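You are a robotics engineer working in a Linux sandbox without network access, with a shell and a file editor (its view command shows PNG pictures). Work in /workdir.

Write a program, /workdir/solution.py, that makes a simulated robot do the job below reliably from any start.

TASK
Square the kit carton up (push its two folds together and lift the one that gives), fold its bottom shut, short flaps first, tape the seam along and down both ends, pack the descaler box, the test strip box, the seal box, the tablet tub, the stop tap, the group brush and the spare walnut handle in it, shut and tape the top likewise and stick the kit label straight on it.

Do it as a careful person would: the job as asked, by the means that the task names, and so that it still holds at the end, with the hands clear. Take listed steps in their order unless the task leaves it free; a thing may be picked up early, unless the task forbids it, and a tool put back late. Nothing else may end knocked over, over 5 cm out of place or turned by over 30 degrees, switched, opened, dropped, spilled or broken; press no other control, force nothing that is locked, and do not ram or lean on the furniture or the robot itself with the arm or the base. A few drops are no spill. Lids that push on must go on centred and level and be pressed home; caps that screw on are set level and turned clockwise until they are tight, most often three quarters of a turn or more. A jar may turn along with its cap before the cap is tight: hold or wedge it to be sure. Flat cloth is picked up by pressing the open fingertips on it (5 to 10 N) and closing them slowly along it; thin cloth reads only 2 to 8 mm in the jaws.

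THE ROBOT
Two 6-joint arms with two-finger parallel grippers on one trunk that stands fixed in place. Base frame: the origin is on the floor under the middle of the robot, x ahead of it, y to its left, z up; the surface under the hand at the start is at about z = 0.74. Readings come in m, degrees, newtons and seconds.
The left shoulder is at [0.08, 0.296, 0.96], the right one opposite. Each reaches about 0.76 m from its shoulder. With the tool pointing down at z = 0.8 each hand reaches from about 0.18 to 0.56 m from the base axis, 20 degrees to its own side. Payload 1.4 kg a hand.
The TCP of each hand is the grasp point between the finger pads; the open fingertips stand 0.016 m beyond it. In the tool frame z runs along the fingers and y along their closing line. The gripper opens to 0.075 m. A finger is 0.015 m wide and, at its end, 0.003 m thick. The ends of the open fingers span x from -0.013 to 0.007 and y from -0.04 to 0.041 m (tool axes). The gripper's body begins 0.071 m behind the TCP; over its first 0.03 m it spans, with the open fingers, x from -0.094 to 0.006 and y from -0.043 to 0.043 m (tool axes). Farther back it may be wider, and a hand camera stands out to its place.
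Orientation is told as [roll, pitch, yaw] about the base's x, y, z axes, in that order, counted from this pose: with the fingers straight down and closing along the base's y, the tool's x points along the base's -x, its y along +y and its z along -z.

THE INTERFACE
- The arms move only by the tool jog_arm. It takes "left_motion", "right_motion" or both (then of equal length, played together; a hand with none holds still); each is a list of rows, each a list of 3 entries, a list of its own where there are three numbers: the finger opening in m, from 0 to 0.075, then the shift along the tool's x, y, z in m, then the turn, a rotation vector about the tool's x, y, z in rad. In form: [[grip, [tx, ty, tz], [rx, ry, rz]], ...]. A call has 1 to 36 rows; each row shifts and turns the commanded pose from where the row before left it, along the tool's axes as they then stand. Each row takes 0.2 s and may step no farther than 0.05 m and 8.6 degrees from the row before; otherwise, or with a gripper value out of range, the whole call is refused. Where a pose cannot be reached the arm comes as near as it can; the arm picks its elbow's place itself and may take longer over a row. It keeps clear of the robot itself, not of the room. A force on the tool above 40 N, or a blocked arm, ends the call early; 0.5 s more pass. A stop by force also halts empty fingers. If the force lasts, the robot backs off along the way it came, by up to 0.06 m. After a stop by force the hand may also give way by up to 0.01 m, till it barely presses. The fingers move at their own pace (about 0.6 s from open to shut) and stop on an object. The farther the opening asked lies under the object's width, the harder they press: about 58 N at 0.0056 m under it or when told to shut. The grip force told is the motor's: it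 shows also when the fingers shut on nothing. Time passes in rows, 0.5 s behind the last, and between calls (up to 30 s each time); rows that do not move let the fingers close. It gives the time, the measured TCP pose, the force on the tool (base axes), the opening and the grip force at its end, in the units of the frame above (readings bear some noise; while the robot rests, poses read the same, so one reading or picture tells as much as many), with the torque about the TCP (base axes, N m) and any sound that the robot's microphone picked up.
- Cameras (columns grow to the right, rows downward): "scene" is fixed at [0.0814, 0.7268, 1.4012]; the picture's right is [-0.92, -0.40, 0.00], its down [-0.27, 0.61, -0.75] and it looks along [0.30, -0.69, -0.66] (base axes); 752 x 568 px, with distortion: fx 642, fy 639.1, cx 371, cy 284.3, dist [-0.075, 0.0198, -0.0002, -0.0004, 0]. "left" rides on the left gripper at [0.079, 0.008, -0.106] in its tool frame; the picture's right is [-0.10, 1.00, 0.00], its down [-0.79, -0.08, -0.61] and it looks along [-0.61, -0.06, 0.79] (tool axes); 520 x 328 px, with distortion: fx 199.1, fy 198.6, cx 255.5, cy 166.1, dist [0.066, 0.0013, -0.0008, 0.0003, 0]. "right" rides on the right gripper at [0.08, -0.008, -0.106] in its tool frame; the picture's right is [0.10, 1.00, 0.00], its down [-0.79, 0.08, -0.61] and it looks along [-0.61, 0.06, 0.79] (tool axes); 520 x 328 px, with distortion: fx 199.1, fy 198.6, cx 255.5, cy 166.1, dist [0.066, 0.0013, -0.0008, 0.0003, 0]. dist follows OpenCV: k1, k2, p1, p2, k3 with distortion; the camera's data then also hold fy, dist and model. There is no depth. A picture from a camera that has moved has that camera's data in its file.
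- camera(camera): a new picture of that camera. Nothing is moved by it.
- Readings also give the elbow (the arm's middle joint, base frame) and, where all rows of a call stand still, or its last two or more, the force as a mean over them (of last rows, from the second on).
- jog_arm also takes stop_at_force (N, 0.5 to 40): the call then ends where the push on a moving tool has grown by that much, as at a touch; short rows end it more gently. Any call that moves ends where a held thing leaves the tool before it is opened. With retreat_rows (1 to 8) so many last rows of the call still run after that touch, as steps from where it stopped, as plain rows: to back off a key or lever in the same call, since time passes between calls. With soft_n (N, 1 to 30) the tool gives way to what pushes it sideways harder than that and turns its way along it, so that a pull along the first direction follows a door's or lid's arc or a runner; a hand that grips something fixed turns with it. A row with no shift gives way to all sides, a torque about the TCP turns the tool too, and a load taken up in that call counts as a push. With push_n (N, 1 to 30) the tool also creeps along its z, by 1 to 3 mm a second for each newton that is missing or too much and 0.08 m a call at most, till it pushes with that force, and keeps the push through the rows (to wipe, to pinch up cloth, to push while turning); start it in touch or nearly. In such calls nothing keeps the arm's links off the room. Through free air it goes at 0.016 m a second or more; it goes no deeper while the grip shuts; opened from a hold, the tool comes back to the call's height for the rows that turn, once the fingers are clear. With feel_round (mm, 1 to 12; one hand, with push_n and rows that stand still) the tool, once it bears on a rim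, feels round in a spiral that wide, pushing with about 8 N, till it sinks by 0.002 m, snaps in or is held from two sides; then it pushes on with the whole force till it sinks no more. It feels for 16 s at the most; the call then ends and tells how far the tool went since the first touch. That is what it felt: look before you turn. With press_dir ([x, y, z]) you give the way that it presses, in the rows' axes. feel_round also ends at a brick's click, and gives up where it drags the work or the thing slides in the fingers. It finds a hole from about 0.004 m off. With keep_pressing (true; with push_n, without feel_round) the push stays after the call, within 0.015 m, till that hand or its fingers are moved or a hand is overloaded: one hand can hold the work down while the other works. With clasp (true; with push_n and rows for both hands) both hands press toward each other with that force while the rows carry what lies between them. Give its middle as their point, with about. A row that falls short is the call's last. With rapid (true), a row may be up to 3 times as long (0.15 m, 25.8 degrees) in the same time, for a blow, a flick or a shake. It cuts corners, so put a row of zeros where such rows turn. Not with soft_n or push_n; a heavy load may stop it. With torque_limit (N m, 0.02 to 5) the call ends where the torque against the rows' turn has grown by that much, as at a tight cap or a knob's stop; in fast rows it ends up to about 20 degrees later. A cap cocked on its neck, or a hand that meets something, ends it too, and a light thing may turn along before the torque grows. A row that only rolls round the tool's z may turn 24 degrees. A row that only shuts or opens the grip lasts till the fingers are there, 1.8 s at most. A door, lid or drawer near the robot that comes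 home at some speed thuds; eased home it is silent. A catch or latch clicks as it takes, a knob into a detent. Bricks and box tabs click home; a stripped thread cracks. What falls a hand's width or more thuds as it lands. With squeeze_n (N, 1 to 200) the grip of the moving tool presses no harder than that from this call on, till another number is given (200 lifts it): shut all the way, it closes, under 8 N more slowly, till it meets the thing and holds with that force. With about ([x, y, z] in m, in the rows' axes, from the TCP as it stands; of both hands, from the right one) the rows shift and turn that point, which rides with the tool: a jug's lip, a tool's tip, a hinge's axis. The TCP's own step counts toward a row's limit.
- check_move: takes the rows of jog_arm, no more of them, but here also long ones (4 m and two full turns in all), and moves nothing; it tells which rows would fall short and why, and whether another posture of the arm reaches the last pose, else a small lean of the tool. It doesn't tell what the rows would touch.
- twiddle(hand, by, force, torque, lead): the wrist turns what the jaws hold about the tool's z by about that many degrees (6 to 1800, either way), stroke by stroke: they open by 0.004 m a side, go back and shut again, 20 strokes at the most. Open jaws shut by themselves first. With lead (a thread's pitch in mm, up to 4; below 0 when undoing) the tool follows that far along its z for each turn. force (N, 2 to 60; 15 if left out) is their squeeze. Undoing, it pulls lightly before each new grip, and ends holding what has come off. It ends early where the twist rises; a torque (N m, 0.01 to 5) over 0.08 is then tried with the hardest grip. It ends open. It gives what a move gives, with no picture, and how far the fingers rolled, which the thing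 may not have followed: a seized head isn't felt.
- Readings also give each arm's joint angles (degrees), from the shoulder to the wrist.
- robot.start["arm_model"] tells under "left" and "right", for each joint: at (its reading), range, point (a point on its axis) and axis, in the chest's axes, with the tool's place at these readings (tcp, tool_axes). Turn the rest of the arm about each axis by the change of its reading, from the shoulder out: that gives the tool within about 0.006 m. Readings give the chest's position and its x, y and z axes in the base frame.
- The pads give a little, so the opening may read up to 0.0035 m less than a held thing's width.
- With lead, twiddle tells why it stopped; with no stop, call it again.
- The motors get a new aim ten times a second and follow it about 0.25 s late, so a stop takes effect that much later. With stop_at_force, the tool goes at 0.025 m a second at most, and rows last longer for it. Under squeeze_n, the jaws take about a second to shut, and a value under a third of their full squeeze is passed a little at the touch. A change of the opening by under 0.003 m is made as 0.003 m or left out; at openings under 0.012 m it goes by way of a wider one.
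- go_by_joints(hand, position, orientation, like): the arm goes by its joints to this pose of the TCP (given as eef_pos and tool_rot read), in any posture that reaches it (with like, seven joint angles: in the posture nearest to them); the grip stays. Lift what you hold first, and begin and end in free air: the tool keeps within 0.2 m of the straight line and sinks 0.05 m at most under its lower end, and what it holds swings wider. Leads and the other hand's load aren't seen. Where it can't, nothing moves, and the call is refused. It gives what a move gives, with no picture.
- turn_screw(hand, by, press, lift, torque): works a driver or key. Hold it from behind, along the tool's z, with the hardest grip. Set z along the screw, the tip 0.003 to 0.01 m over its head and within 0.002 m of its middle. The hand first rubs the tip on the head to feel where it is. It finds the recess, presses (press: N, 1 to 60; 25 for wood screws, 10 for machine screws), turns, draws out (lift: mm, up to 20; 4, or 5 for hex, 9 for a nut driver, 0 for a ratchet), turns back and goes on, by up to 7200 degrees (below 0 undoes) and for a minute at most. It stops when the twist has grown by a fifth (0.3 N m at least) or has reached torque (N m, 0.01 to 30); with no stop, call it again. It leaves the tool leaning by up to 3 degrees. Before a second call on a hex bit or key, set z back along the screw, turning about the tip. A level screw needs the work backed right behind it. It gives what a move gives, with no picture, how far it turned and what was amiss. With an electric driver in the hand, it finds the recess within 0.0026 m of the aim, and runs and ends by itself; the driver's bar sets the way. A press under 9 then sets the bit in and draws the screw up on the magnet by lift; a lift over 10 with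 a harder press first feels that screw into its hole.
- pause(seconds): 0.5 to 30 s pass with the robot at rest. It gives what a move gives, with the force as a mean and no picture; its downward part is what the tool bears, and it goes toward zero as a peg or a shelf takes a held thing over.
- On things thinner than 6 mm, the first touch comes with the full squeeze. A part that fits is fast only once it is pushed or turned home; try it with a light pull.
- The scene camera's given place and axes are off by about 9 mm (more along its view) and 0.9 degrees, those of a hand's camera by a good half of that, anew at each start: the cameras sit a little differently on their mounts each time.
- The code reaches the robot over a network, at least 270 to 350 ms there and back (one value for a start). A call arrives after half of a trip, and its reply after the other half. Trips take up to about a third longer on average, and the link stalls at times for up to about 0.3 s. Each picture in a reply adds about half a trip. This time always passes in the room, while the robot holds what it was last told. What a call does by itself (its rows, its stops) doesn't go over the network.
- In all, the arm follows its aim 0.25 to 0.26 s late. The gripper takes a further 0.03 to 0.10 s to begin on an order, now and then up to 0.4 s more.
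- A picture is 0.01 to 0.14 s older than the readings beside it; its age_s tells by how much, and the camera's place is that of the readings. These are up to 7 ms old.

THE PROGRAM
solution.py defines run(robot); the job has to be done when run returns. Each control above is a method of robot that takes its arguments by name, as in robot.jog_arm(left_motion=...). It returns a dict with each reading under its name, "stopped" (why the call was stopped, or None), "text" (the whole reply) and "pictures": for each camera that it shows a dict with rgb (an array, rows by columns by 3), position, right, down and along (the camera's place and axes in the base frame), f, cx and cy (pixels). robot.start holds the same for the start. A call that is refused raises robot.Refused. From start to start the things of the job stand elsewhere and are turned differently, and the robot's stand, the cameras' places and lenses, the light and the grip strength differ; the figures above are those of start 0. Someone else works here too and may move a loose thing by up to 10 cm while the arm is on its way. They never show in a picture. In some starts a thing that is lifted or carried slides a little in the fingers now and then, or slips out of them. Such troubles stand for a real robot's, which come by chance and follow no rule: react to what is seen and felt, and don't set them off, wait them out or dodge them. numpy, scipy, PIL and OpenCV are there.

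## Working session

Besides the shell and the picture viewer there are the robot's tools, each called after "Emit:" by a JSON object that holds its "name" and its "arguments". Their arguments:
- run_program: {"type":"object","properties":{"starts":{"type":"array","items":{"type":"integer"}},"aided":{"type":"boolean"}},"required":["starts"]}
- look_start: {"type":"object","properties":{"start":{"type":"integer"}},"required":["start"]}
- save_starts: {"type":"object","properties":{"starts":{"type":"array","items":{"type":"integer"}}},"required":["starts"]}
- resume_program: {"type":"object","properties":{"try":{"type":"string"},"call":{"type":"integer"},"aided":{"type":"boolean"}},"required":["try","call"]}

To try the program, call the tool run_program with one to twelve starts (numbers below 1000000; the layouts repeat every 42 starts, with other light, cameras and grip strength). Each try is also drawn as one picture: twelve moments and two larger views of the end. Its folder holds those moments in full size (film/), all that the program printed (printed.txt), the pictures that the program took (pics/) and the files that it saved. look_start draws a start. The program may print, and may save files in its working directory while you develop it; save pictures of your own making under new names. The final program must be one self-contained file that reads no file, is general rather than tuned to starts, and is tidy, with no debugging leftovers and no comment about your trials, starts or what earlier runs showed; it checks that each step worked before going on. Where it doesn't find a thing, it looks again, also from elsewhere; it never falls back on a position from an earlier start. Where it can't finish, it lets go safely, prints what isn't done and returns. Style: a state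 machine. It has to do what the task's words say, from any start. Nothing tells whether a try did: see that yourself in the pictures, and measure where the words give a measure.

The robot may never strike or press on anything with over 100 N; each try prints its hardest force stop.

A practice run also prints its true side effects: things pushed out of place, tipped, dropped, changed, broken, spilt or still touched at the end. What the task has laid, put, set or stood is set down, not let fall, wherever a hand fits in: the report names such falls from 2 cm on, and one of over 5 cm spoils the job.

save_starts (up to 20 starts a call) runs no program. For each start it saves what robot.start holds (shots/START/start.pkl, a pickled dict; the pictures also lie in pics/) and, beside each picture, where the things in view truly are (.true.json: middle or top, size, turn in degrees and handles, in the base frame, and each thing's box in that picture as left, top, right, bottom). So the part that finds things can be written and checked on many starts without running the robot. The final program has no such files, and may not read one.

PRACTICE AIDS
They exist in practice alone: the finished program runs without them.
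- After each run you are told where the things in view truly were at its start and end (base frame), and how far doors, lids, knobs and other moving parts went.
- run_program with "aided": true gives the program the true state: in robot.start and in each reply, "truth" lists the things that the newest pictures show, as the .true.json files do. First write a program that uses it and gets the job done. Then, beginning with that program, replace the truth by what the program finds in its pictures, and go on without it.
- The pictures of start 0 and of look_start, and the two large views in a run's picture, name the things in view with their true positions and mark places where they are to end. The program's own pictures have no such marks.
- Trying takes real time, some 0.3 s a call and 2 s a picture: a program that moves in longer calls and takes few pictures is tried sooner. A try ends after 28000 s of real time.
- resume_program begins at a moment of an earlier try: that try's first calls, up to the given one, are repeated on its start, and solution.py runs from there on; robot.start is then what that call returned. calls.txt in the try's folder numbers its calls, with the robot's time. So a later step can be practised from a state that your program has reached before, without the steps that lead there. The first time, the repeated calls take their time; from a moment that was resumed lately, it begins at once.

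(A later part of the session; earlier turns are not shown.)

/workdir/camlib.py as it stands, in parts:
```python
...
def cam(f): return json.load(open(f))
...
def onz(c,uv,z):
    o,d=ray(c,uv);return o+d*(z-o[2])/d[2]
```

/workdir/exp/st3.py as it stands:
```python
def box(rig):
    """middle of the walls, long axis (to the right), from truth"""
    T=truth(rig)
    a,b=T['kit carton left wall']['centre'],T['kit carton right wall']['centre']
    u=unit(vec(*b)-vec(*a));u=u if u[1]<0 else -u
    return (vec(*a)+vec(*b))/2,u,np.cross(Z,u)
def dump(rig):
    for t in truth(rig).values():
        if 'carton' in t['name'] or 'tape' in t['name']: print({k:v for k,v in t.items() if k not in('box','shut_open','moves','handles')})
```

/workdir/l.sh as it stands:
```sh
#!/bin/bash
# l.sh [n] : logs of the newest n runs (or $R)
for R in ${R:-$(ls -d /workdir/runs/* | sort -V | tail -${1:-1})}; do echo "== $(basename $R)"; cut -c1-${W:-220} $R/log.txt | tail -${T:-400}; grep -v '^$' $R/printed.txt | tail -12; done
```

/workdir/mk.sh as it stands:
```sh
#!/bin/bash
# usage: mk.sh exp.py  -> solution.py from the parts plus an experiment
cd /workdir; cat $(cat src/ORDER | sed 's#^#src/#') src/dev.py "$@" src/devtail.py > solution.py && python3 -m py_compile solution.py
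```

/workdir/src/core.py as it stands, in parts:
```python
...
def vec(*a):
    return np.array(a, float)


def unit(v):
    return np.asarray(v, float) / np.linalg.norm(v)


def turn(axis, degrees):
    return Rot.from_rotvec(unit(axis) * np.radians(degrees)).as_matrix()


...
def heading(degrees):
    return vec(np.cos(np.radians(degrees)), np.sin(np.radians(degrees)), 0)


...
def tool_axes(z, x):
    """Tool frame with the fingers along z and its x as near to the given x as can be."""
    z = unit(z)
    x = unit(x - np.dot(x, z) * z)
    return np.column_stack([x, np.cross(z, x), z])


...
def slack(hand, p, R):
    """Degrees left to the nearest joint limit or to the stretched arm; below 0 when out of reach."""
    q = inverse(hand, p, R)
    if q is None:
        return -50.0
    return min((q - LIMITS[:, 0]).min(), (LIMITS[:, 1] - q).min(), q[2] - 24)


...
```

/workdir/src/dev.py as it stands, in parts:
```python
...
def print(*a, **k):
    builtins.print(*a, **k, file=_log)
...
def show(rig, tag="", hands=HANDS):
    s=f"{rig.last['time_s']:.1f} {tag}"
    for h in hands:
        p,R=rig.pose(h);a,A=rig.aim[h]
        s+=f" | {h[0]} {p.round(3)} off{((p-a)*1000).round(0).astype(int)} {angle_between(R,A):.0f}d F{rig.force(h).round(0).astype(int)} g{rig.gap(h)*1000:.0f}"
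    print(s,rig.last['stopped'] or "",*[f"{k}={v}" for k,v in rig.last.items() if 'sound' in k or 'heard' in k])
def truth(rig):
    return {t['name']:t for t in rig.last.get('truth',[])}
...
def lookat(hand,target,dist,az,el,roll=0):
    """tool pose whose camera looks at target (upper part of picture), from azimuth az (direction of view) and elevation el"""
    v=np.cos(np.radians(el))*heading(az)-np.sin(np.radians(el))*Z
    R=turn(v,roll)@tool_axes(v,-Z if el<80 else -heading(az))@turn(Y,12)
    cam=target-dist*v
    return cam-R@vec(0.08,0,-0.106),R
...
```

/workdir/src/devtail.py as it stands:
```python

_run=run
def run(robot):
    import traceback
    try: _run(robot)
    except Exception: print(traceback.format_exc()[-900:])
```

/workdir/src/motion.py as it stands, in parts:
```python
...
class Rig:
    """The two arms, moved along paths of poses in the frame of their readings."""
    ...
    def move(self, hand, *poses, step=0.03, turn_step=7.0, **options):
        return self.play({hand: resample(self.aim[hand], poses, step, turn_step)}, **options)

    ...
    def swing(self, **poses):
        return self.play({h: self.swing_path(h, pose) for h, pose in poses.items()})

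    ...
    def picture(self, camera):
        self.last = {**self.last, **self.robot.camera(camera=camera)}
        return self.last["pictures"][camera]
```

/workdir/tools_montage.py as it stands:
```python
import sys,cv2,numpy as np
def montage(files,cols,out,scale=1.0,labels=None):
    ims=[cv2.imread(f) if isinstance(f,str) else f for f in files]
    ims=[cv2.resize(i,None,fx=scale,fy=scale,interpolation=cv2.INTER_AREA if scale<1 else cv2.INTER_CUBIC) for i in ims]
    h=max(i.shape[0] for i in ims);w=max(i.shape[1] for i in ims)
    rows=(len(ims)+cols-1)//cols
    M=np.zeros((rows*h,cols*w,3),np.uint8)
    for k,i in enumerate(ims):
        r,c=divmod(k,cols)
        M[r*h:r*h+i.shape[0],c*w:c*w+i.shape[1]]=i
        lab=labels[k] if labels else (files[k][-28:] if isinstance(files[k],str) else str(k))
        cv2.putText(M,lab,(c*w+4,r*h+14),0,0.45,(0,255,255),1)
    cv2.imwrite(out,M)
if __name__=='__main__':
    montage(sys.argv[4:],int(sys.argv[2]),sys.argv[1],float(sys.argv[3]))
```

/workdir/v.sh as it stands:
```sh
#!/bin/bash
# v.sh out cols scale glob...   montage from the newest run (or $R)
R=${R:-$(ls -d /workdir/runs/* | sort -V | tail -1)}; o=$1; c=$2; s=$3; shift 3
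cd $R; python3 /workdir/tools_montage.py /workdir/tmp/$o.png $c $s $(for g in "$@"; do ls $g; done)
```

```bash
cd /workdir && W=250 ./l.sh; ./v.sh a 2 0.8 'pics/*scene.png'
```

```text
== 043_start14
!! reach right 2 3 -6.6 [ 0.371 -0.115  1.054] [22.0945 29.1769 51.6753 94.6289 75.682  17.7231]
122.0 ready | l [0.352 0.126 1.004] off[2 0 0] 0d F[3 0 2] g44 | r [ 0.369 -0.115  1.009] off[-2  0  5] 1d F[1 0 1] g45 
   C[0.274, 0.014, 0.876] y-85 t90 th=79.1 
123.1 phi 0 | l [0.352 0.109 1.008] off[0 2 3] 1d F[0 1 0] g44 | r [ 0.367 -0.097  1.008] off[-3 -1  3] 1d F[-5 -3 -3] g45 
   C[0.274, 0.014, 0.876] y-85 t90 th=79.1 
124.5 phi 10 | l [0.353 0.096 1.009] off[-3 12  1] 2d F[2 3 1] g45 | r [ 0.367 -0.085  1.009] off[ -1 -12   2] 3d F[ 3 -3  2] g45 
   C[0.274, 0.011, 0.876] y-85 t90 th=79.3 lb=7 rb=7 
125.8 phi 20 | l [0.354 0.089 1.007] off[-5 19  2] 4d F[-5  6  0] g45 | r [ 0.368 -0.077  1.009] off[  0 -19   5] 4d F[ 3 -5  3] g45 
   C[0.275, 0.011, 0.876] y-85 t90 th=79.6 lb=14 rb=13 
127.1 phi 30 | l [0.353 0.084 1.005] off[-6 20  7] 4d F[0 4 4] g45 | r [ 0.368 -0.073  1.006] off[  0 -21   9] 4d F[ 1 -5  4] g45 
   C[0.275, 0.011, 0.876] y-85 t90 th=79.6 fb=-1 lb=18 rb=17 
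128.7 phi 45 | l [0.355 0.077 0.995] off[-4 20 10] 3d F[1 4 9] g45 | r [ 0.364 -0.07   0.993] off[ -3 -25   9] 5d F[ 0 -5  3] g45 
   C[0.275, 0.011, 0.876] y-85 t90 th=79.6 bb=-2 fb=-3 lb=28 rb=24 
130.6 phi 70 | l [0.354 0.064 0.981] off[-2  9 24] 1d F[-1  5 10] g44 | r [ 0.363 -0.064  0.982] off[ -2 -21  25] 4d F[ 1 -5 13] g45 
   C[0.275, 0.011, 0.876] y-85 t90 th=79.6 bb=-6 fb=-9 lb=49 rb=38 
132.3 phi 90 | l [0.354 0.061 0.974] off[ 0 -1 41] 4d F[ 2  4 16] g44 | r [ 0.363 -0.06   0.975] off[ -1 -10  42] 3d F[ 1 -5 18] g45 
   C[0.275, 0.011, 0.876] y-85 t90 th=79.7 bb=-10 fb=-14 lb=58 rb=51 
134.7 phi 50 | l [0.356 0.072 0.988] off[1 5 2] 1d F[1 1 0] g44 | r [ 0.363 -0.064  0.987] off[-3 -7  1] 2d F[-2 -2 -2] g45 
   C[0.276, 0.006, 0.876] y-84 t90 th=85.1 bb=-1 fb=-2 lb=42 rb=32 
137.0 phi 90 | l [0.36  0.06  0.967] off[ 6 -2 34] 4d F[ 2  3 12] g44 | r [ 0.367 -0.056  0.977] off[ 3 -6 44] 5d F[ 0 -4 19] g45 
   C[0.279, 0.006, 0.876] y-84 t90 th=85.3 bb=-2 fb=-7 lb=69 rb=47 
150.7 phi 50 | l [0.355 0.07  0.987] off[0 3 1] 1d F[-2  2 -1] g44 | r [ 0.365 -0.062  0.988] off[-1 -6  2] 1d F[-5 -3 -3] g45 
   C[0.278, 0.009, 0.876] y-84 t90 th=86.5 bb=-2 fb=-2 lb=47 rb=30 
153.6 phi 105 | l [0.383 0.062 0.968] off[32 -8 53] 12d F[-2  3 16] g44 | r [ 0.377 -0.047  0.937] off[13 10 21] 6d F[1 0 5] g45 
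   C[0.296, 0.005, 0.876] y-84 t91 th=88.6 bb=-2 fb=-2 ft=-2 lb=69 rb=114 
155.2 phi 120 | l [0.394 0.063 0.962] off[ 46 -17  62] 16d F[-2  2 20] g44 | r [ 0.377 -0.053  0.925] off[13 16 24] 7d F[1 1 7] g45 
   C[0.305, -0.006, 0.876] y-85 t91 th=92.6 bb=-2 fb=-1 ft=-3 lb=73 rb=124 
156.8 phi 135 | l [0.398 0.068 0.955] off[ 51 -24  67] 19d F[-2  1 20] g44 | r [ 0.376 -0.058  0.921] off[12 23 32] 8d F[-3  1  7] g45 
   C[0.306, -0.006, 0.876] y-85 t91 th=92.7 bb=-6 fb=-1 ft=-3 lb=78 rb=129 
160.4 phi 60 | l [0.358 0.062 0.98 ] off[2 0 2] 1d F[ 2 -1  0] g44 | r [ 0.365 -0.05   0.979] off[-1  0  1] 1d F[-1 -1 -1] g45 
   C[0.287, -0.007, 0.876] y-83 t90 th=87.3 bb=-1 fb=-1 lb=50 rb=73 
164.0 phi 135 | l [0.36  0.069 0.916] off[ 13 -24  27] 7d F[ 1 -4 10] g44 | r [ 0.367 -0.064  0.908] off[ 3 18 19] 5d F[2 3 7] g45 
   C[0.289, -0.007, 0.876] y-84 t90 th=87.8 bb=-3 fb=-1 lb=138 rb=142 
179.2 phi 60 | l [0.355 0.061 0.978] off[ 0 -1  1] 0d F[-4  3 -2] g44 | r [ 0.365 -0.05   0.978] off[-1  1  0] 1d F[-1  0 -2] g45 
   C[0.289, -0.006, 0.876] y-84 t90 th=87.7 bb=-2 fb=-1 lb=84 rb=86 
```

```bash
cd /workdir
cat exp/e4.py; cat exp/e3.py | head -40; ls runs | head -20; ls tmp; tail -2 runs/043_start14/calls.txt
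```

```text
def run(robot):
    rig=Rig(robot)
    g=truth(rig)['blue tape gun'];G=turn(Z,g['yaw']);hp=vec(*g['handles'][0])
    t=np.radians(40)
    Rt=tool_axes(vec(np.sin(t),0,-np.cos(t)),-X); pt=vec(0.025,0,-0.006)   # tool in gun frame (origin handle centre)
    roller=vec(0.235,-0.033,0);com=vec(0.115,0.01,0)
    P=(hp+G@pt,G@Rt)
    rig.swing(right=(P[0]+0.08*Z,P[1]),left=lookat('left',vec(0.50,-0.09,0.79),0.32,-80,30))
    rig.move('right',P,step=0.015)
    rig.set_grip('right',0)
    rig.move('right',(P[0]+0.13*Z,P[1]),step=0.015)
    def gun(p,alpha,F=0*Z,az=200):
        u=heading(az);a=np.radians(alpha)
        xg=-(np.cos(a)*u+np.sin(a)*Z);zg=np.cross(Z,u)
        G=np.column_stack([xg,np.cross(zg,xg),zg])
        return loaded('right',(p+G@(pt-roller),G@Rt),(p+G@(com-roller),4*Z),(p,F))
    def rep(tag):
        show(rig,tag,['right']);g=truth(rig).get('blue tape gun');p,R=rig.pose('right');G=R@Rt.T
        print('   roller',(p+G@(roller-pt)).round(4),'zg',G[:,2].round(2),'alpha',np.degrees(np.arcsin(-G[2,0])).round(0),g and (g['centre'],g['yaw'],g['tilt']))
    u=heading(200);p0=vec(0.56,-0.08,0.754+0.0115)
    rig.swing(right=gun(p0+0.06*Z,50));rep('up')
    rig.move('right',gun(p0+0.01*Z,50),step=0.01);rep('near');rig.picture('left')
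    for f in (3,6,10):
        rig.move('right',gun(p0,50,-f*Z),step=0.01);rep(str(f))
    rig.picture('left')
    for d,a in ((0.03,50),(0.06,30),(0.09,15),(0.12,45),(0.13,80)):
        rig.move('right',gun(p0+d*u,a,-10*Z+2*u),step=0.01,turn_step=3);rep(str(d));parts(rig)
        rig.picture('left')
    rig.picture('scene')
    rig.move('right',gun(p0+0.13*u+0.05*Z,80),step=0.01);rep('lift');rig.picture('left');rig.picture('scene')
def run(robot):
    rig=Rig(robot)
    g=truth(rig)['blue tape gun'];G=turn(Z,g['yaw']);hp=vec(*g['handles'][0])
    t=np.radians(40)
    Rt=tool_axes(vec(np.sin(t),0,-np.cos(t)),-X); pt=vec(0.025,0,-0.006)   # tool in gun frame (origin handle centre)
    roller=vec(0.235,-0.033,0)
    P=(hp+G@pt,G@Rt)
    rig.swing(right=(P[0]+0.08*Z,P[1]),left=lookat('left',vec(0.47,-0.12,0.8),0.25,-50,25))
    rig.move('right',P,step=0.015);show(rig);rig.picture('right')
    rig.set_grip('right',0);show(rig,'grip');rig.picture('right')
    rig.move('right',(P[0]+0.10*Z,P[1]),step=0.015);rig.last=robot.pause(seconds=1);show(rig,'lift');print(rig.last['right_wrist_torque'],truth(rig).get('blue tape gun'))
    def gun(p,alpha,az=180):
        u=heading(az);a=np.radians(alpha)
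        xg=-(np.cos(a)*u+np.sin(a)*Z);zg=np.cross(Z,u)
        G=np.column_stack([xg,np.cross(zg,xg),zg])
        return p+G@(pt-roller),G@Rt
    az=200;u=heading(az);p0=vec(0.55,-0.08,0.754+0.0115)
    print([slack('right',*gun(p0+d*u+h*Z,a,az)) for d,h,a in[(0,0.06,50),(0,0,50),(0.15,0,50),(0.15,0,90),(0.15,0,130)]])
    rig.swing(right=gun(p0+0.06*Z,50,az));show(rig,'up');print(rig.last['right_wrist_torque'],truth(rig).get('blue tape gun'))
    rig.picture('left');rig.picture('right');rig.picture('scene')
    for h in (0.03,0.01,-0.01,-0.03):
        rig.move('right',gun(p0+h*Z,50,az),step=0.01);show(rig,str(h),['right']);print(rig.last['right_wrist_torque'],truth(rig).get('blue tape gun'))
    rig.picture('left')
    for d in (0.04,0.08,0.13):
        rig.move('right',gun(p0+d*u-0.03*Z,50,az),step=0.01);show(rig,str(d),['right']);parts(rig)
        rig.picture('left')
    rig.picture('scene');print(rig.last['text'][-600:],[t['name'] for t in rig.last['truth']])
002_start1
003_start6
004_start6
005_start6
006_start6
007_start6
008_start6
009_start6
010_start6
011_start132
011_start48
011_start6
011_start90
012_start6
013_start6
014_start6
015_start14
016_start14
017_start14
018_start14
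a.png
b.png
clasp.py
lay.png
m1.png
m2.png
m3.png
pinr.py
75 179.2 s jog_arm
76 179.5 s camera
```

```bash
cd /workdir && cat > exp/e23.py <<'E'
def run(robot):
    rig=Rig(robot);rig.picture('scene')
    g=truth(rig)['blue tape gun'];print(g);G=turn(Z,g['yaw']);hp=vec(*g['handles'][0])
    nose=hp+G@vec(0.21,-0.01,0)
    rig.swing(right=lookat('right',nose,0.16,g['yaw']+20,72));rig.picture('right')
    rig.swing(right=lookat('right',nose,0.17,g['yaw']+70,40));rig.picture('right')
    rig.swing(right=lookat('right',hp+G@vec(0.13,0,0),0.24,g['yaw']+20,75));rig.picture('right')
    rig.swing(right=lookat('right',vec(0.8,0.02,0.9),0.25,0,25));rig.picture('right')
E
./mk.sh exp/e23.py
```

```text
(no output)
```

Emit:
{"name": "run_program", "arguments": {"starts": [14], "aided": true}}

```text
start 14: the program ran to its end; ended at 1 s after 1 calls; force stops 0; side effects: none; picture: runs/044_start14/film.png
truly, at the start (base frame, m): kit carton middle [0.415, -0.025, 0.742], turned -90.0 degrees; descaler box middle [0.626, 0.173, 0.757], turned 66.0 degrees; kit carton inside top [0.37, -0.025, 0.828], turned -90.0 degrees; test strip box middle [0.344, 0.323, 0.751], turned -66.0 degrees; seal box middle [0.538, 0.19, 0.753], turned -97.0 degrees; tablet tub middle [0.43, 0.33, 0.759], turned 130.0 degrees; stop tap middle [0.59, 0.268, 0.758], turned 49.0 degrees; group brush middle [0.644, 0.07, 0.755], turned -170.0 degrees; spare walnut handle middle [0.637, -0.099, 0.754], turned 162.0 degrees; kit label middle [0.645, -0.25, 0.815], turned -90.0 degrees; kit carton back bottom flap middle [0.321, -0.195, 0.752], turned to 0.0 degrees (shut 90.0, open 0.0); kit carton front bottom flap middle [0.321, -0.025, 0.742], turned to 0.0 degrees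 (shut 90.0, open 0.0); kit carton left bottom flap middle [0.325, 0.01, 0.749], turned to 0.0 degrees (shut 90.0, open 0.0); kit carton right bottom flap middle [0.325, -0.23, 0.745], turned to -0.0 degrees (shut 90.0, open 0.0); kit carton back wall middle [0.415, -0.195, 0.752], turned to 178.0 degrees (shut 90.0, open 0.0); kit carton left wall middle [0.415, 0.01, 0.749], turned to 2.0 degrees (shut 90.0, open 0.0)
truly, at the end (base frame, m): kit carton middle [0.415, -0.025, 0.742], turned -90.0 degrees; descaler box middle [0.626, 0.173, 0.757], turned 66.0 degrees; kit carton inside top [0.37, -0.025, 0.828], turned -90.0 degrees; test strip box middle [0.344, 0.323, 0.751], turned -66.0 degrees; seal box middle [0.538, 0.19, 0.753], turned -97.0 degrees; tablet tub middle [0.43, 0.33, 0.759], turned 130.0 degrees; stop tap middle [0.59, 0.268, 0.758], turned 49.0 degrees; group brush middle [0.644, 0.07, 0.755], turned -170.0 degrees; spare walnut handle middle [0.637, -0.099, 0.754], turned 162.0 degrees; kit label middle [0.645, -0.25, 0.815], turned -90.0 degrees; kit carton back bottom flap middle [0.321, -0.195, 0.752], turned to 0.0 degrees (shut 90.0, open 0.0); kit carton front bottom flap middle [0.321, -0.025, 0.742], turned to 0.0 degrees (shut 90.0, open 0.0); kit carton left bottom flap middle [0.325, 0.01, 0.749], turned to 0.0 degrees (shut 90.0, open 0.0); kit carton right bottom flap middle [0.325, -0.23, 0.745], turned to -0.0 degrees (shut 90.0, open 0.0); kit carton back wall middle [0.415, -0.195, 0.752], turned to 178.0 degrees (shut 90.0, open 0.0); kit carton left wall middle [0.415, 0.01, 0.749], turned to 2.0 degrees (shut 90.0, open 0.0)
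truly, parts that move: kit carton back bottom flap turns from 90 (shut) to 0 (open) degrees: 0 at the start, 0 to 0 on the way, 0 at the end; kit carton front bottom flap turns from 90 (shut) to 0 (open) degrees: 0 at the start, 0 to 0 on the way, 0 at the end; kit carton left bottom flap turns from 90 (shut) to 0 (open) degrees: 0 at the start, 0 to 0 on the way, 0 at the end; kit carton right bottom flap turns from 90 (shut) to 0 (open) degrees: -0 at the start, -0 to -0 on the way, -0 at the end; kit carton back wall turns from 90 (shut) to 0 (open) degrees: 178 at the start, 178 to 178 on the way, 178 at the end; kit carton left wall turns from 90 (shut) to 0 (open) degrees: 2 at the start, 2 to 2 on the way, 2 at the end
```

```bash
cd /workdir && W=500 ./l.sh; cd runs/044*; python3 - <<'E'
import cv2,glob,numpy as np
L=[cv2.resize(cv2.imread(f)[:220,80:440][::-1,::-1],None,fx=2.4,fy=2.4,interpolation=cv2.INTER_CUBIC) for f in sorted(glob.glob('pics/*right.png'))[-4:]]
cv2.imwrite('/workdir/tmp/a.png',np.vstack([np.hstack(L[:2]),np.hstack(L[2:])]))
E
```

```text
== 044_start14
Traceback (most recent call last):
  File "solution.py", line 338, in run
    try: _run(robot)
         ~~~~^^^^^^^
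  File "solution.py", line 328, in run
    g=truth(rig)['blue tape gun'];print(g);G=turn(Z,g['yaw']);hp=vec(*g['handles'][0])
      ~~~~~~~~~~^^^^^^^^^^^^^^^^^
KeyError: 'blue tape gun'
Traceback (most recent call last):
  File "<stdin>", line 3, in <module>
ValueError: need at least one array to concatenate
```

View /workdir/tmp/a.png

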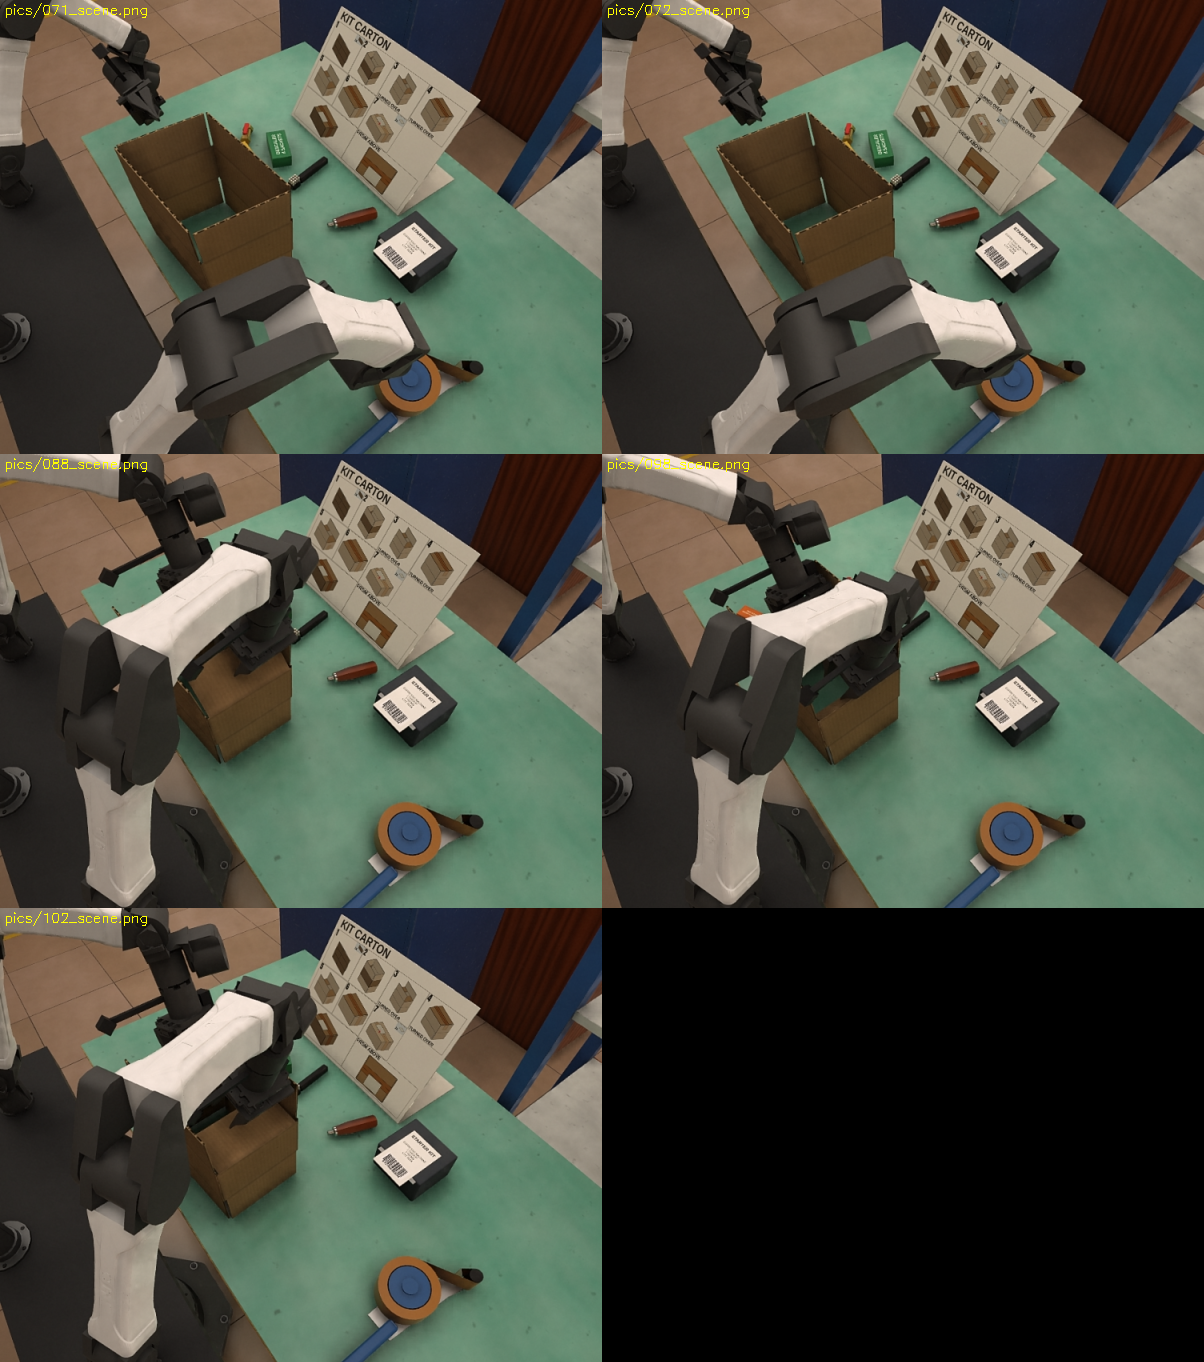

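```bash
cd /workdir && cat >> exp/st3.py <<'E'
def find_gun(rig):
    rig.swing(right=lookat('right',vec(0.42,-0.45,0.76),0.3,-20,65));rig.picture('right')
    g=truth(rig)['blue tape gun'];return g,turn(Z,g['yaw']),vec(*g['handles'][0])
E
sed -i "s/    g=truth(rig)\['blue tape gun'\];print(g).*/    g,G,hp=find_gun(rig);print(g)/" exp/e23.py; ./mk.sh exp/st1.py exp/st3.py exp/e23.py
```

```text
(no output)
```

Emit:
{"name": "run_program", "arguments": {"starts": [14], "aided": true}}

```text
start 14: the program ran to its end; ended at 17 s after 11 calls; force stops 0; side effects: none; picture: runs/045_start14/film.png
truly, at the start (base frame, m): kit carton middle [0.415, -0.025, 0.742], turned -90.0 degrees; descaler box middle [0.626, 0.173, 0.757], turned 66.0 degrees; kit carton inside top [0.37, -0.025, 0.828], turned -90.0 degrees; test strip box middle [0.344, 0.323, 0.751], turned -66.0 degrees; seal box middle [0.538, 0.19, 0.753], turned -97.0 degrees; tablet tub middle [0.43, 0.33, 0.759], turned 130.0 degrees; stop tap middle [0.59, 0.268, 0.758], turned 49.0 degrees; group brush middle [0.644, 0.07, 0.755], turned -170.0 degrees; spare walnut handle middle [0.637, -0.099, 0.754], turned 162.0 degrees; kit label middle [0.645, -0.25, 0.815], turned -90.0 degrees; kit carton back bottom flap middle [0.321, -0.195, 0.752], turned to 0.0 degrees (shut 90.0, open 0.0); kit carton front bottom flap middle [0.321, -0.025, 0.742], turned to 0.0 degrees (shut 90.0, open 0.0); kit carton left bottom flap middle [0.325, 0.01, 0.749], turned to 0.0 degrees (shut 90.0, open 0.0); kit carton right bottom flap middle [0.325, -0.23, 0.745], turned to -0.0 degrees (shut 90.0, open 0.0); kit carton back wall middle [0.415, -0.195, 0.752], turned to 178.0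 degrees (shut 90.0, open 0.0); kit carton left wall middle [0.415, 0.01, 0.749], turned to 2.0 degrees (shut 90.0, open 0.0)
truly, at the end (base frame, m): kit carton middle [0.415, -0.025, 0.742], turned -90.0 degrees; descaler box middle [0.626, 0.173, 0.757], turned 66.0 degrees; kit carton inside top [0.37, -0.025, 0.828], turned -90.0 degrees; test strip box middle [0.344, 0.323, 0.751], turned -66.0 degrees; seal box middle [0.538, 0.19, 0.753], turned -97.0 degrees; tablet tub middle [0.43, 0.33, 0.759], turned 130.0 degrees; stop tap middle [0.59, 0.268, 0.758], turned 49.0 degrees; group brush middle [0.644, 0.07, 0.755], turned -170.0 degrees; spare walnut handle middle [0.637, -0.099, 0.754], turned 162.0 degrees; kit label middle [0.645, -0.25, 0.815], turned -90.0 degrees; leaflet middle [0.829, 0.06, 0.873], turned -90.0 degrees; kit carton left top flap middle [0.505, 0.01, 0.749], turned to 0.0 degrees (shut 90.0, open 0.0); kit carton front top flap middle [0.509, -0.025, 0.742], turned to 0.0 degrees (shut 90.0, open 0.0); label feeder middle [0.671, -0.25, 0.777], turned -90.0 degrees; kit carton left bottom flap middle [0.325, 0.01, 0.749], turned to 0.0 degrees (shut 90.0, open 0.0); kit carton back top flap middle [0.509, -0.195, 0.752], turned to 0.0 degrees (shut 90.0, open 0.0)
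truly, parts that move: kit carton back bottom flap turns from 90 (shut) to 0 (open) degrees: 0 at the start, 0 to 0 on the way, 0 at the end; kit carton front bottom flap turns from 90 (shut) to 0 (open) degrees: 0 at the start, 0 to 0 on the way, 0 at the end; kit carton left bottom flap turns from 90 (shut) to 0 (open) degrees: 0 at the start, 0 to 0 on the way, 0 at the end; kit carton right bottom flap turns from 90 (shut) to 0 (open) degrees: -0 at the start, -0 to -0 on the way, -0 at the end; kit carton back wall turns from 90 (shut) to 0 (open) degrees: 178 at the start, 178 to 178 on the way, 178 at the end; kit carton left wall turns from 90 (shut) to 0 (open) degrees: 2 at the start, 2 to 2 on the way, 2 at the end; kit carton right wall turns from 90 (shut) to 0 (open) degrees: 2 at the start, 2 to 2 on the way, 2 at the end; kit carton right top flap turns from 90 (shut) to 0 (open) degrees: -0 at the start, -0 to -0 on the way, -0 at the end
```

```bash
cd /workdir && W=500 ./l.sh; cd runs/045*; python3 - <<'E'
import cv2,glob,numpy as np
L=[cv2.resize(cv2.imread(f)[:220,80:440][::-1,::-1],None,fx=2.4,fy=2.4,interpolation=cv2.INTER_CUBIC) for f in sorted(glob.glob('pics/*right.png'))[-4:]]
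cv2.imwrite('/workdir/tmp/a.png',np.vstack([np.hstack(L[:2]),np.hstack(L[2:])]))
E
```

```text
== 045_start14
{'name': 'blue tape gun', 'centre': [0.443, -0.446, 0.769], 'size': [0.307, 0.125, 0.058], 'yaw': 2.0, 'tilt': 0, 'foot_top_z': [0.74, 0.798], 'handles': [[0.35, -0.467, 0.769]]}
```

View /workdir/tmp/a.png

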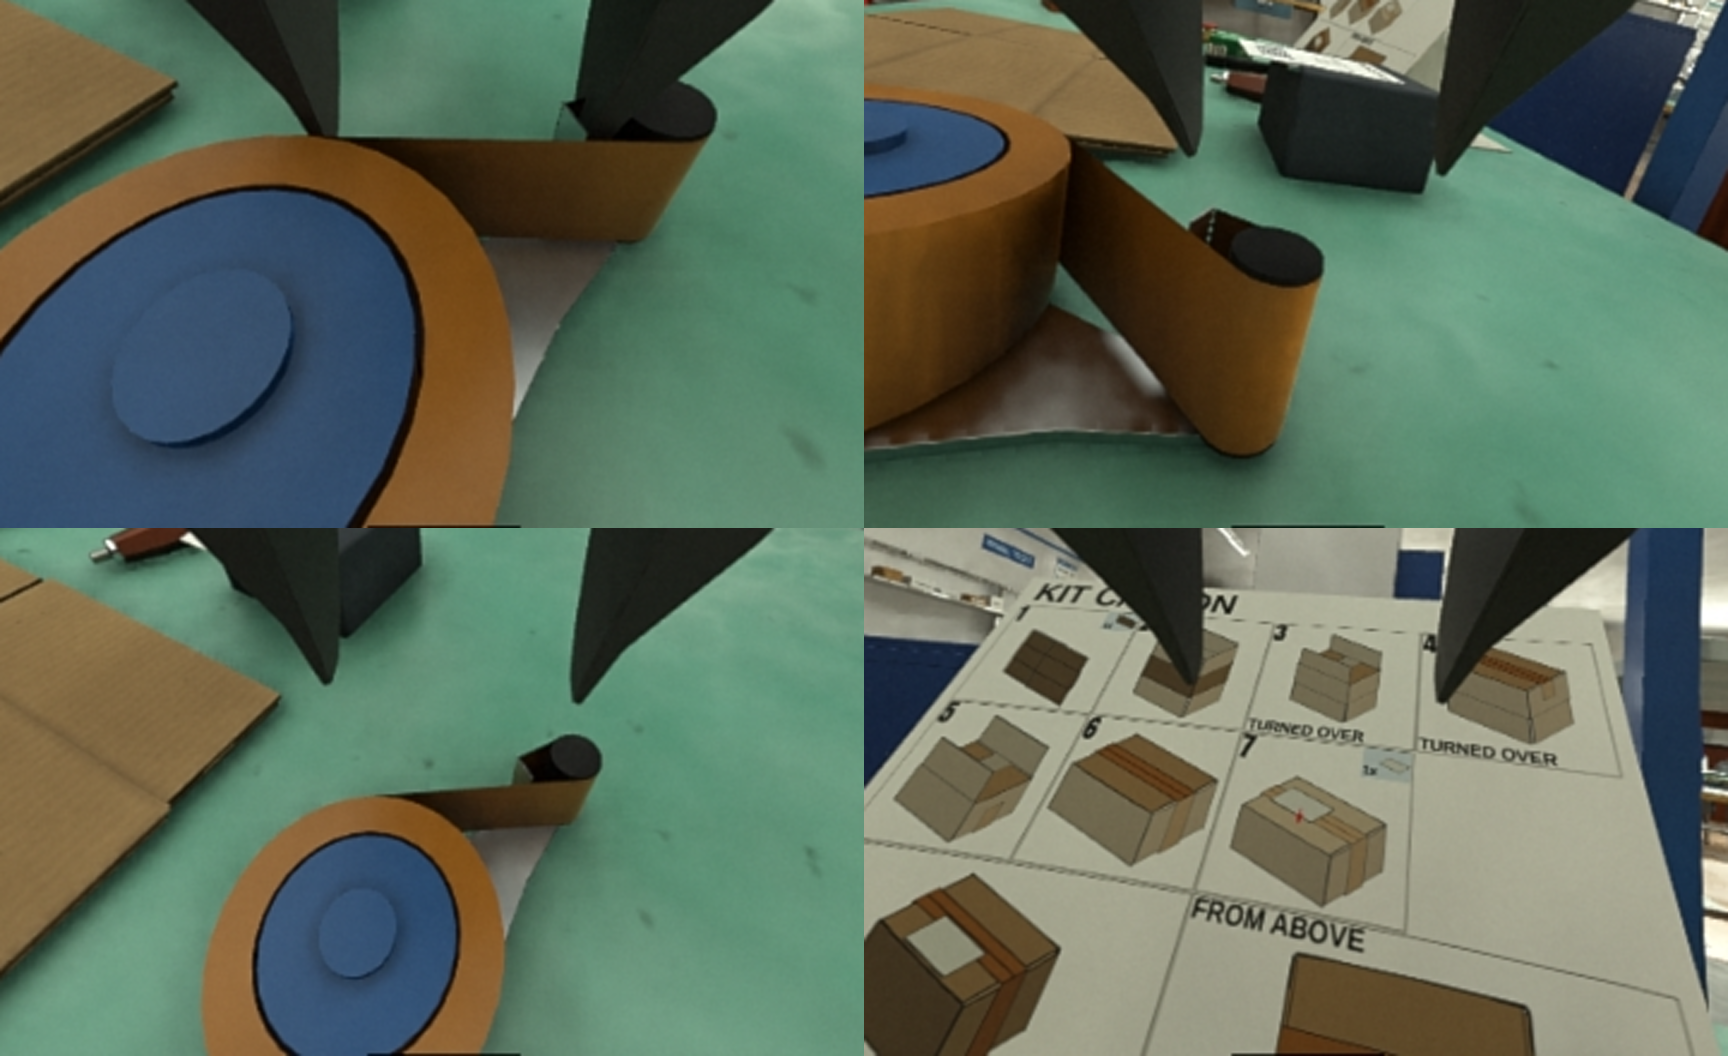

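```bash
cd /workdir && cat > exp/e23.py <<'E'
def campose(cam,target,az,off=24):
    v=unit(target-cam);R=tool_axes(v,-heading(az)-0.3*Z)@turn(Y,37.7-off+0)
    R=tool_axes(v,-heading(az)-0.3*Z)@turn(Y,37.7+off)
    return cam-R@vec(0.08,0,-0.106),R
def run(robot):
    rig=Rig(robot)
    g,G,hp=find_gun(rig);print(g)
    nose=hp+G@vec(0.232,-0.02,0.02)
    for d,az,off in ((vec(0,0,0.12),-20,5),(vec(0.03,0.0,0.12),-20,0),(vec(-0.02,0.09,0.09),-75,0),(vec(-0.07,0.05,0.1),-40,5)):
        P=campose(nose+d,nose,az,off);print(P[0],slack('right',*P))
        rig.swing(right=(P[0]+0.03*Z,P[1]));rig.move('right',P);rig.picture('right');show(rig,'',['right'])
        rig.move('right',(P[0]+0.03*Z,P[1]))
E
./mk.sh exp/st1.py exp/st3.py exp/e23.py
```

```text
(no output)
```

Emit:
{"name": "run_program", "arguments": {"starts": [14], "aided": true}}

```text
start 14: the program ran to its end; ended at 27 s after 18 calls; force stops 4, the hardest at 151 N; side effects: none; picture: runs/046_start14/film.png
truly, at the start (base frame, m): kit carton middle [0.415, -0.025, 0.742], turned -90.0 degrees; descaler box middle [0.626, 0.173, 0.757], turned 66.0 degrees; kit carton inside top [0.37, -0.025, 0.828], turned -90.0 degrees; test strip box middle [0.344, 0.323, 0.751], turned -66.0 degrees; seal box middle [0.538, 0.19, 0.753], turned -97.0 degrees; tablet tub middle [0.43, 0.33, 0.759], turned 130.0 degrees; stop tap middle [0.59, 0.268, 0.758], turned 49.0 degrees; group brush middle [0.644, 0.07, 0.755], turned -170.0 degrees; spare walnut handle middle [0.637, -0.099, 0.754], turned 162.0 degrees; kit label middle [0.645, -0.25, 0.815], turned -90.0 degrees; kit carton back bottom flap middle [0.321, -0.195, 0.752], turned to 0.0 degrees (shut 90.0, open 0.0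); kit carton front bottom flap middle [0.321, -0.025, 0.742], turned to 0.0 degrees (shut 90.0, open 0.0); kit carton left bottom flap middle [0.325, 0.01, 0.749], turned to 0.0 degrees (shut 90.0, open 0.0); kit carton right bottom flap middle [0.325, -0.23, 0.745], turned to -0.0 degrees (shut 90.0, open 0.0); kit carton back wall middle [0.415, -0.195, 0.752], turned to 178.0 degrees (shut 90.0, open 0.0); kit carton left wall middle [0.415, 0.01, 0.749], turned to 2.0 degrees (shut 90.0, open 0.0)
truly, at the end (base frame, m): kit carton middle [0.415, -0.025, 0.742], turned -90.0 degrees; descaler box middle [0.626, 0.173, 0.757], turned 66.0 degrees; kit carton inside top [0.37, -0.025, 0.828], turned -90.0 degrees; test strip box middle [0.344, 0.323, 0.751], turned -66.0 degrees; seal box middle [0.538, 0.19, 0.753], turned -97.0 degrees; tablet tub middle [0.43, 0.33, 0.759], turned 130.0 degrees; stop tap middle [0.59, 0.268, 0.758], turned 49.0 degrees; group brush middle [0.644, 0.07, 0.755], turned -170.0 degrees; spare walnut handle middle [0.637, -0.099, 0.754], turned 162.0 degrees; kit label middle [0.645, -0.25, 0.815], turned -90.0 degrees; blue tape gun middle [0.433, -0.443, 0.769], turned 0.0 degrees; kit carton right top flap middle [0.505, -0.23, 0.745], turned to -0.0 degrees (shut 90.0, open 0.0); label feeder middle [0.671, -0.25, 0.777], turned -90.0 degrees; kit carton back top flap middle [0.509, -0.195, 0.752], turned to 0.0 degrees (shut 90.0, open 0.0); kit carton back wall middle [0.415, -0.195, 0.752], turned to 178.0 degrees (shut 90.0, open 0.0); kit carton left bottom flap middle [0.325, 0.01, 0.749], turned to 0.0 degrees (shut 90.0, open 0.0)
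truly, parts that move: kit carton back bottom flap turns from 90 (shut) to 0 (open) degrees: 0 at the start, 0 to 0 on the way, 0 at the end; kit carton front bottom flap turns from 90 (shut) to 0 (open) degrees: 0 at the start, 0 to 0 on the way, 0 at the end; kit carton left bottom flap turns from 90 (shut) to 0 (open) degrees: 0 at the start, 0 to 0 on the way, 0 at the end; kit carton right bottom flap turns from 90 (shut) to 0 (open) degrees: -0 at the start, -0 to -0 on the way, -0 at the end; kit carton back wall turns from 90 (shut) to 0 (open) degrees: 178 at the start, 178 to 178 on the way, 178 at the end; kit carton left wall turns from 90 (shut) to 0 (open) degrees: 2 at the start, 2 to 2 on the way, 2 at the end; kit carton right wall turns from 90 (shut) to 0 (open) degrees: 2 at the start, 2 to 2 on the way, 2 at the end; kit carton right top flap turns from 90 (shut) to 0 (open) degrees: -0 at the start, -0 to -0 on the way, -0 at the end
```

```bash
cd /workdir && W=500 ./l.sh; cd runs/046*; python3 - <<'E'
import cv2,glob,numpy as np
L=[cv2.resize(cv2.imread(f)[30:230,120:400][::-1,::-1],None,fx=2.6,fy=2.6,interpolation=cv2.INTER_CUBIC) for f in sorted(glob.glob('pics/*right.png'))[-4:]]
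L=[(255*(x/255.)**0.6).astype(np.uint8) for x in L]
cv2.imwrite('/workdir/tmp/a.png',np.vstack([np.hstack(L[:2]),np.hstack(L[2:])]))
E
```

```text
== 046_start14
{'name': 'blue tape gun', 'centre': [0.443, -0.446, 0.769], 'size': [0.307, 0.125, 0.058], 'yaw': 2.0, 'tilt': 0, 'foot_top_z': [0.74, 0.798], 'handles': [[0.35, -0.467, 0.769]]}
[ 0.5703 -0.4744  0.7768] -50.0
!! reach right 0 8 -50.0 [ 0.547 -0.469  0.834] None
6.8  | r [ 0.55  -0.47   0.842] off[0 0 0] 0d F[-6  2  0] g75 
!! reach right 0 8 -50.0 [ 0.553 -0.47   0.838] None
[ 0.579  -0.4783  0.7805] -50.0
!! reach right 0 9 -50.0 [ 0.544 -0.466  0.801] None
13.7  | r [ 0.535 -0.463  0.774] off[-5  2 -2] 1d F[-23   8   0] g75 
!! reach right 0 9 -50.0 [ 0.545 -0.467  0.78 ] None
[ 0.5829 -0.4806  0.7852] -50.0
!! reach right 0 2 -50.0 [ 0.58 -0.48  0.8 ] None
19.5  | r [ 0.582 -0.479  0.798] off[ 5  0 14] 2d F[-8  2  1] g75 
!! reach right 0 2 -50.0 [ 0.58 -0.48  0.8 ] None
[ 0.5753 -0.4724  0.7803] -50.0
!! reach right 0 2 -50.0 [ 0.571 -0.471  0.794] None
24.8  | r [ 0.568 -0.468  0.788] off[1 1 9] 1d F[-4  1  1] g75 
!! reach right 0 2 -50.0 [ 0.571 -0.471  0.795] None
```

View /workdir/tmp/a.png

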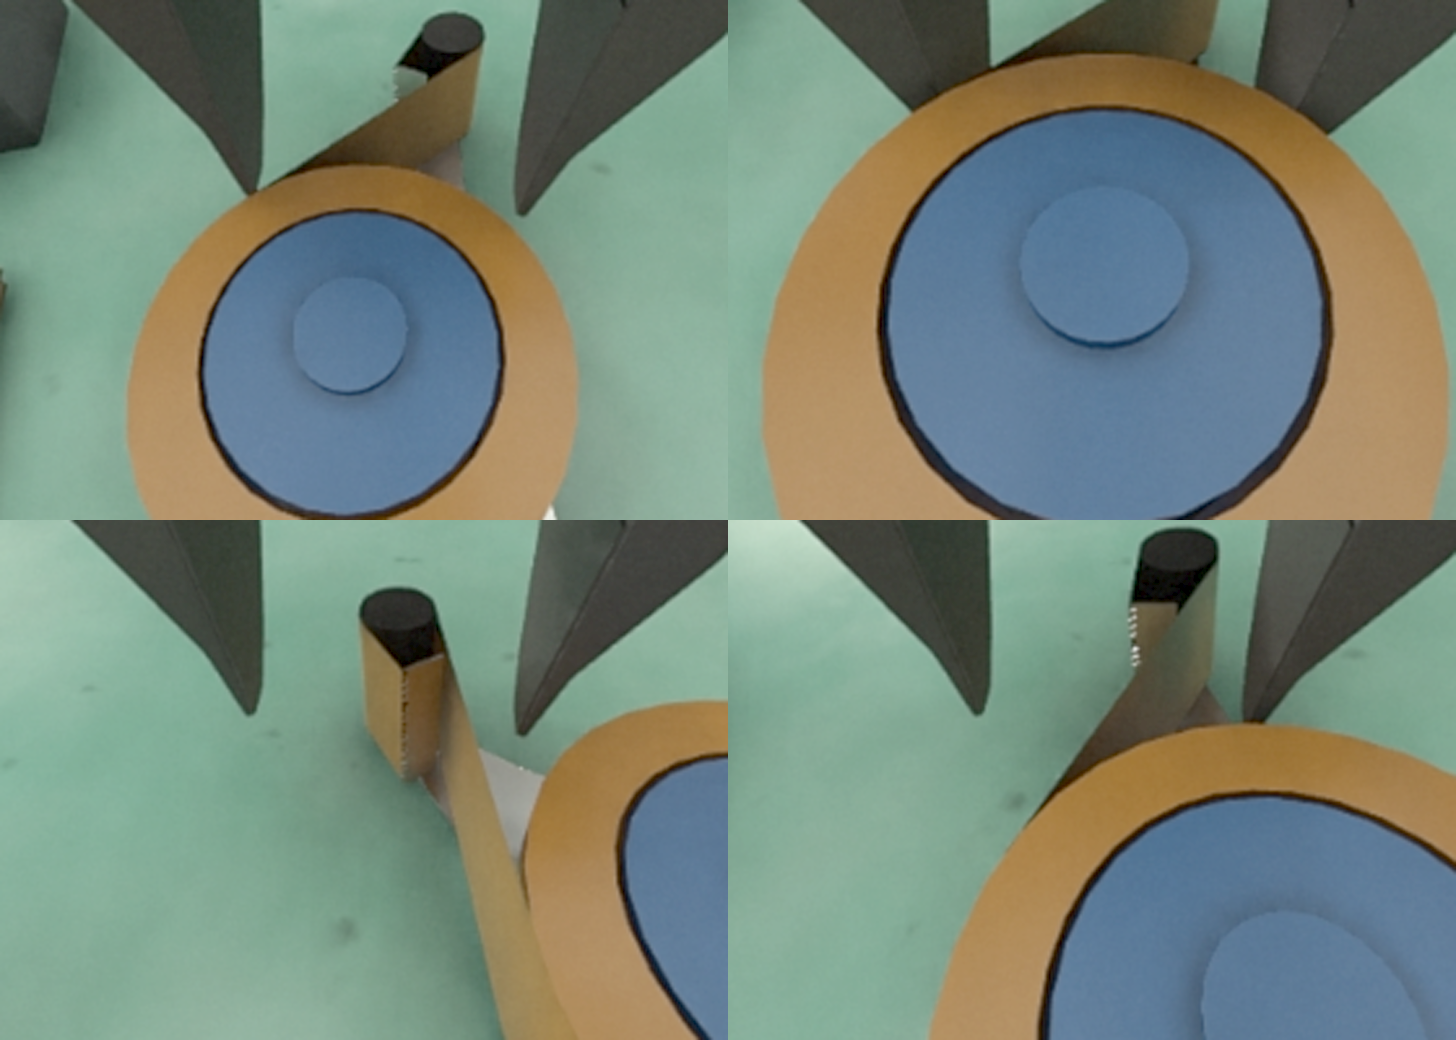

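```bash
cd /workdir && cat camlib.py | head -40; python3 - <<'E'
import glob,numpy as np
from camlib import *
F=sorted(glob.glob('runs/046*/pics/*right.json'))[-4:]
def px(x,y): return (400-x/2.6-0.5,230-y/2.6-0.5)
def P(i,x,y,z=0.795): return np.array(onz(cam(F[i]),px(x,y),z))
for i,pts in ((2,dict(roller=(397,88),rl=(360,92),rr=(435,88),tip=(404,147),base=(443,135),tangent=(528,350))),(0,dict(roller=(452,33),tip=(397,67),base=(428,72),hub=(352,358),edge=(578,400),edge2=(127,420))),(3,dict(roller=(452,30),tip=(405,82),base=(448,84)))):
    o=P(i,*pts['roller'])
    print(i,{k:((P(i,*v)-o)*1000).round(1)[:2].tolist() for k,v in pts.items()},o)
E
```

```text
import json,cv2,numpy as np
def cam(f): return json.load(open(f))
def Kd(c): return np.array([[c['f'],0,c['cx']],[0,c['fy'],c['cy']],[0,0,1]]),np.array(c['dist'],float)
def ray(c,uv):
    x=cv2.undistortPoints(np.array([[uv]],float),*Kd(c))[0,0]
    return np.array(c['position']),np.array([c['right'],c['down'],c['along']]).T@np.r_[x,1]
def proj(c,P):
    X=(np.atleast_2d(P)-c['position'])@np.array([c['right'],c['down'],c['along']]).T
    return cv2.projectPoints(X,np.zeros(3),np.zeros(3),*Kd(c))[0][:,0]
def onz(c,uv,z):
    o,d=ray(c,uv);return o+d*(z-o[2])/d[2]
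2 {'roller': [0.0, 0.0], 'rl': [11.7, 5.0], 'rr': [-12.7, -2.5], 'tip': [-12.6, 31.7], 'base': [-22.0, 23.5], 'tangent': [-53.9, 86.8]} [ 0.59508457 -0.53116739  0.795     ]
0 {'roller': [0.0, 0.0], 'tip': [-24.8, 38.1], 'base': [-33.2, 25.0], 'hub': [-165.4, 93.1], 'edge': [-190.6, 40.3], 'edge2': [-165.8, 149.9]} [ 0.68715603 -0.54843579  0.795     ]
3 {'roller': [0.0, 0.0], 'tip': [-14.3, 29.7], 'base': [-23.6, 21.4]} [ 0.60208153 -0.52330919  0.795     ]
```

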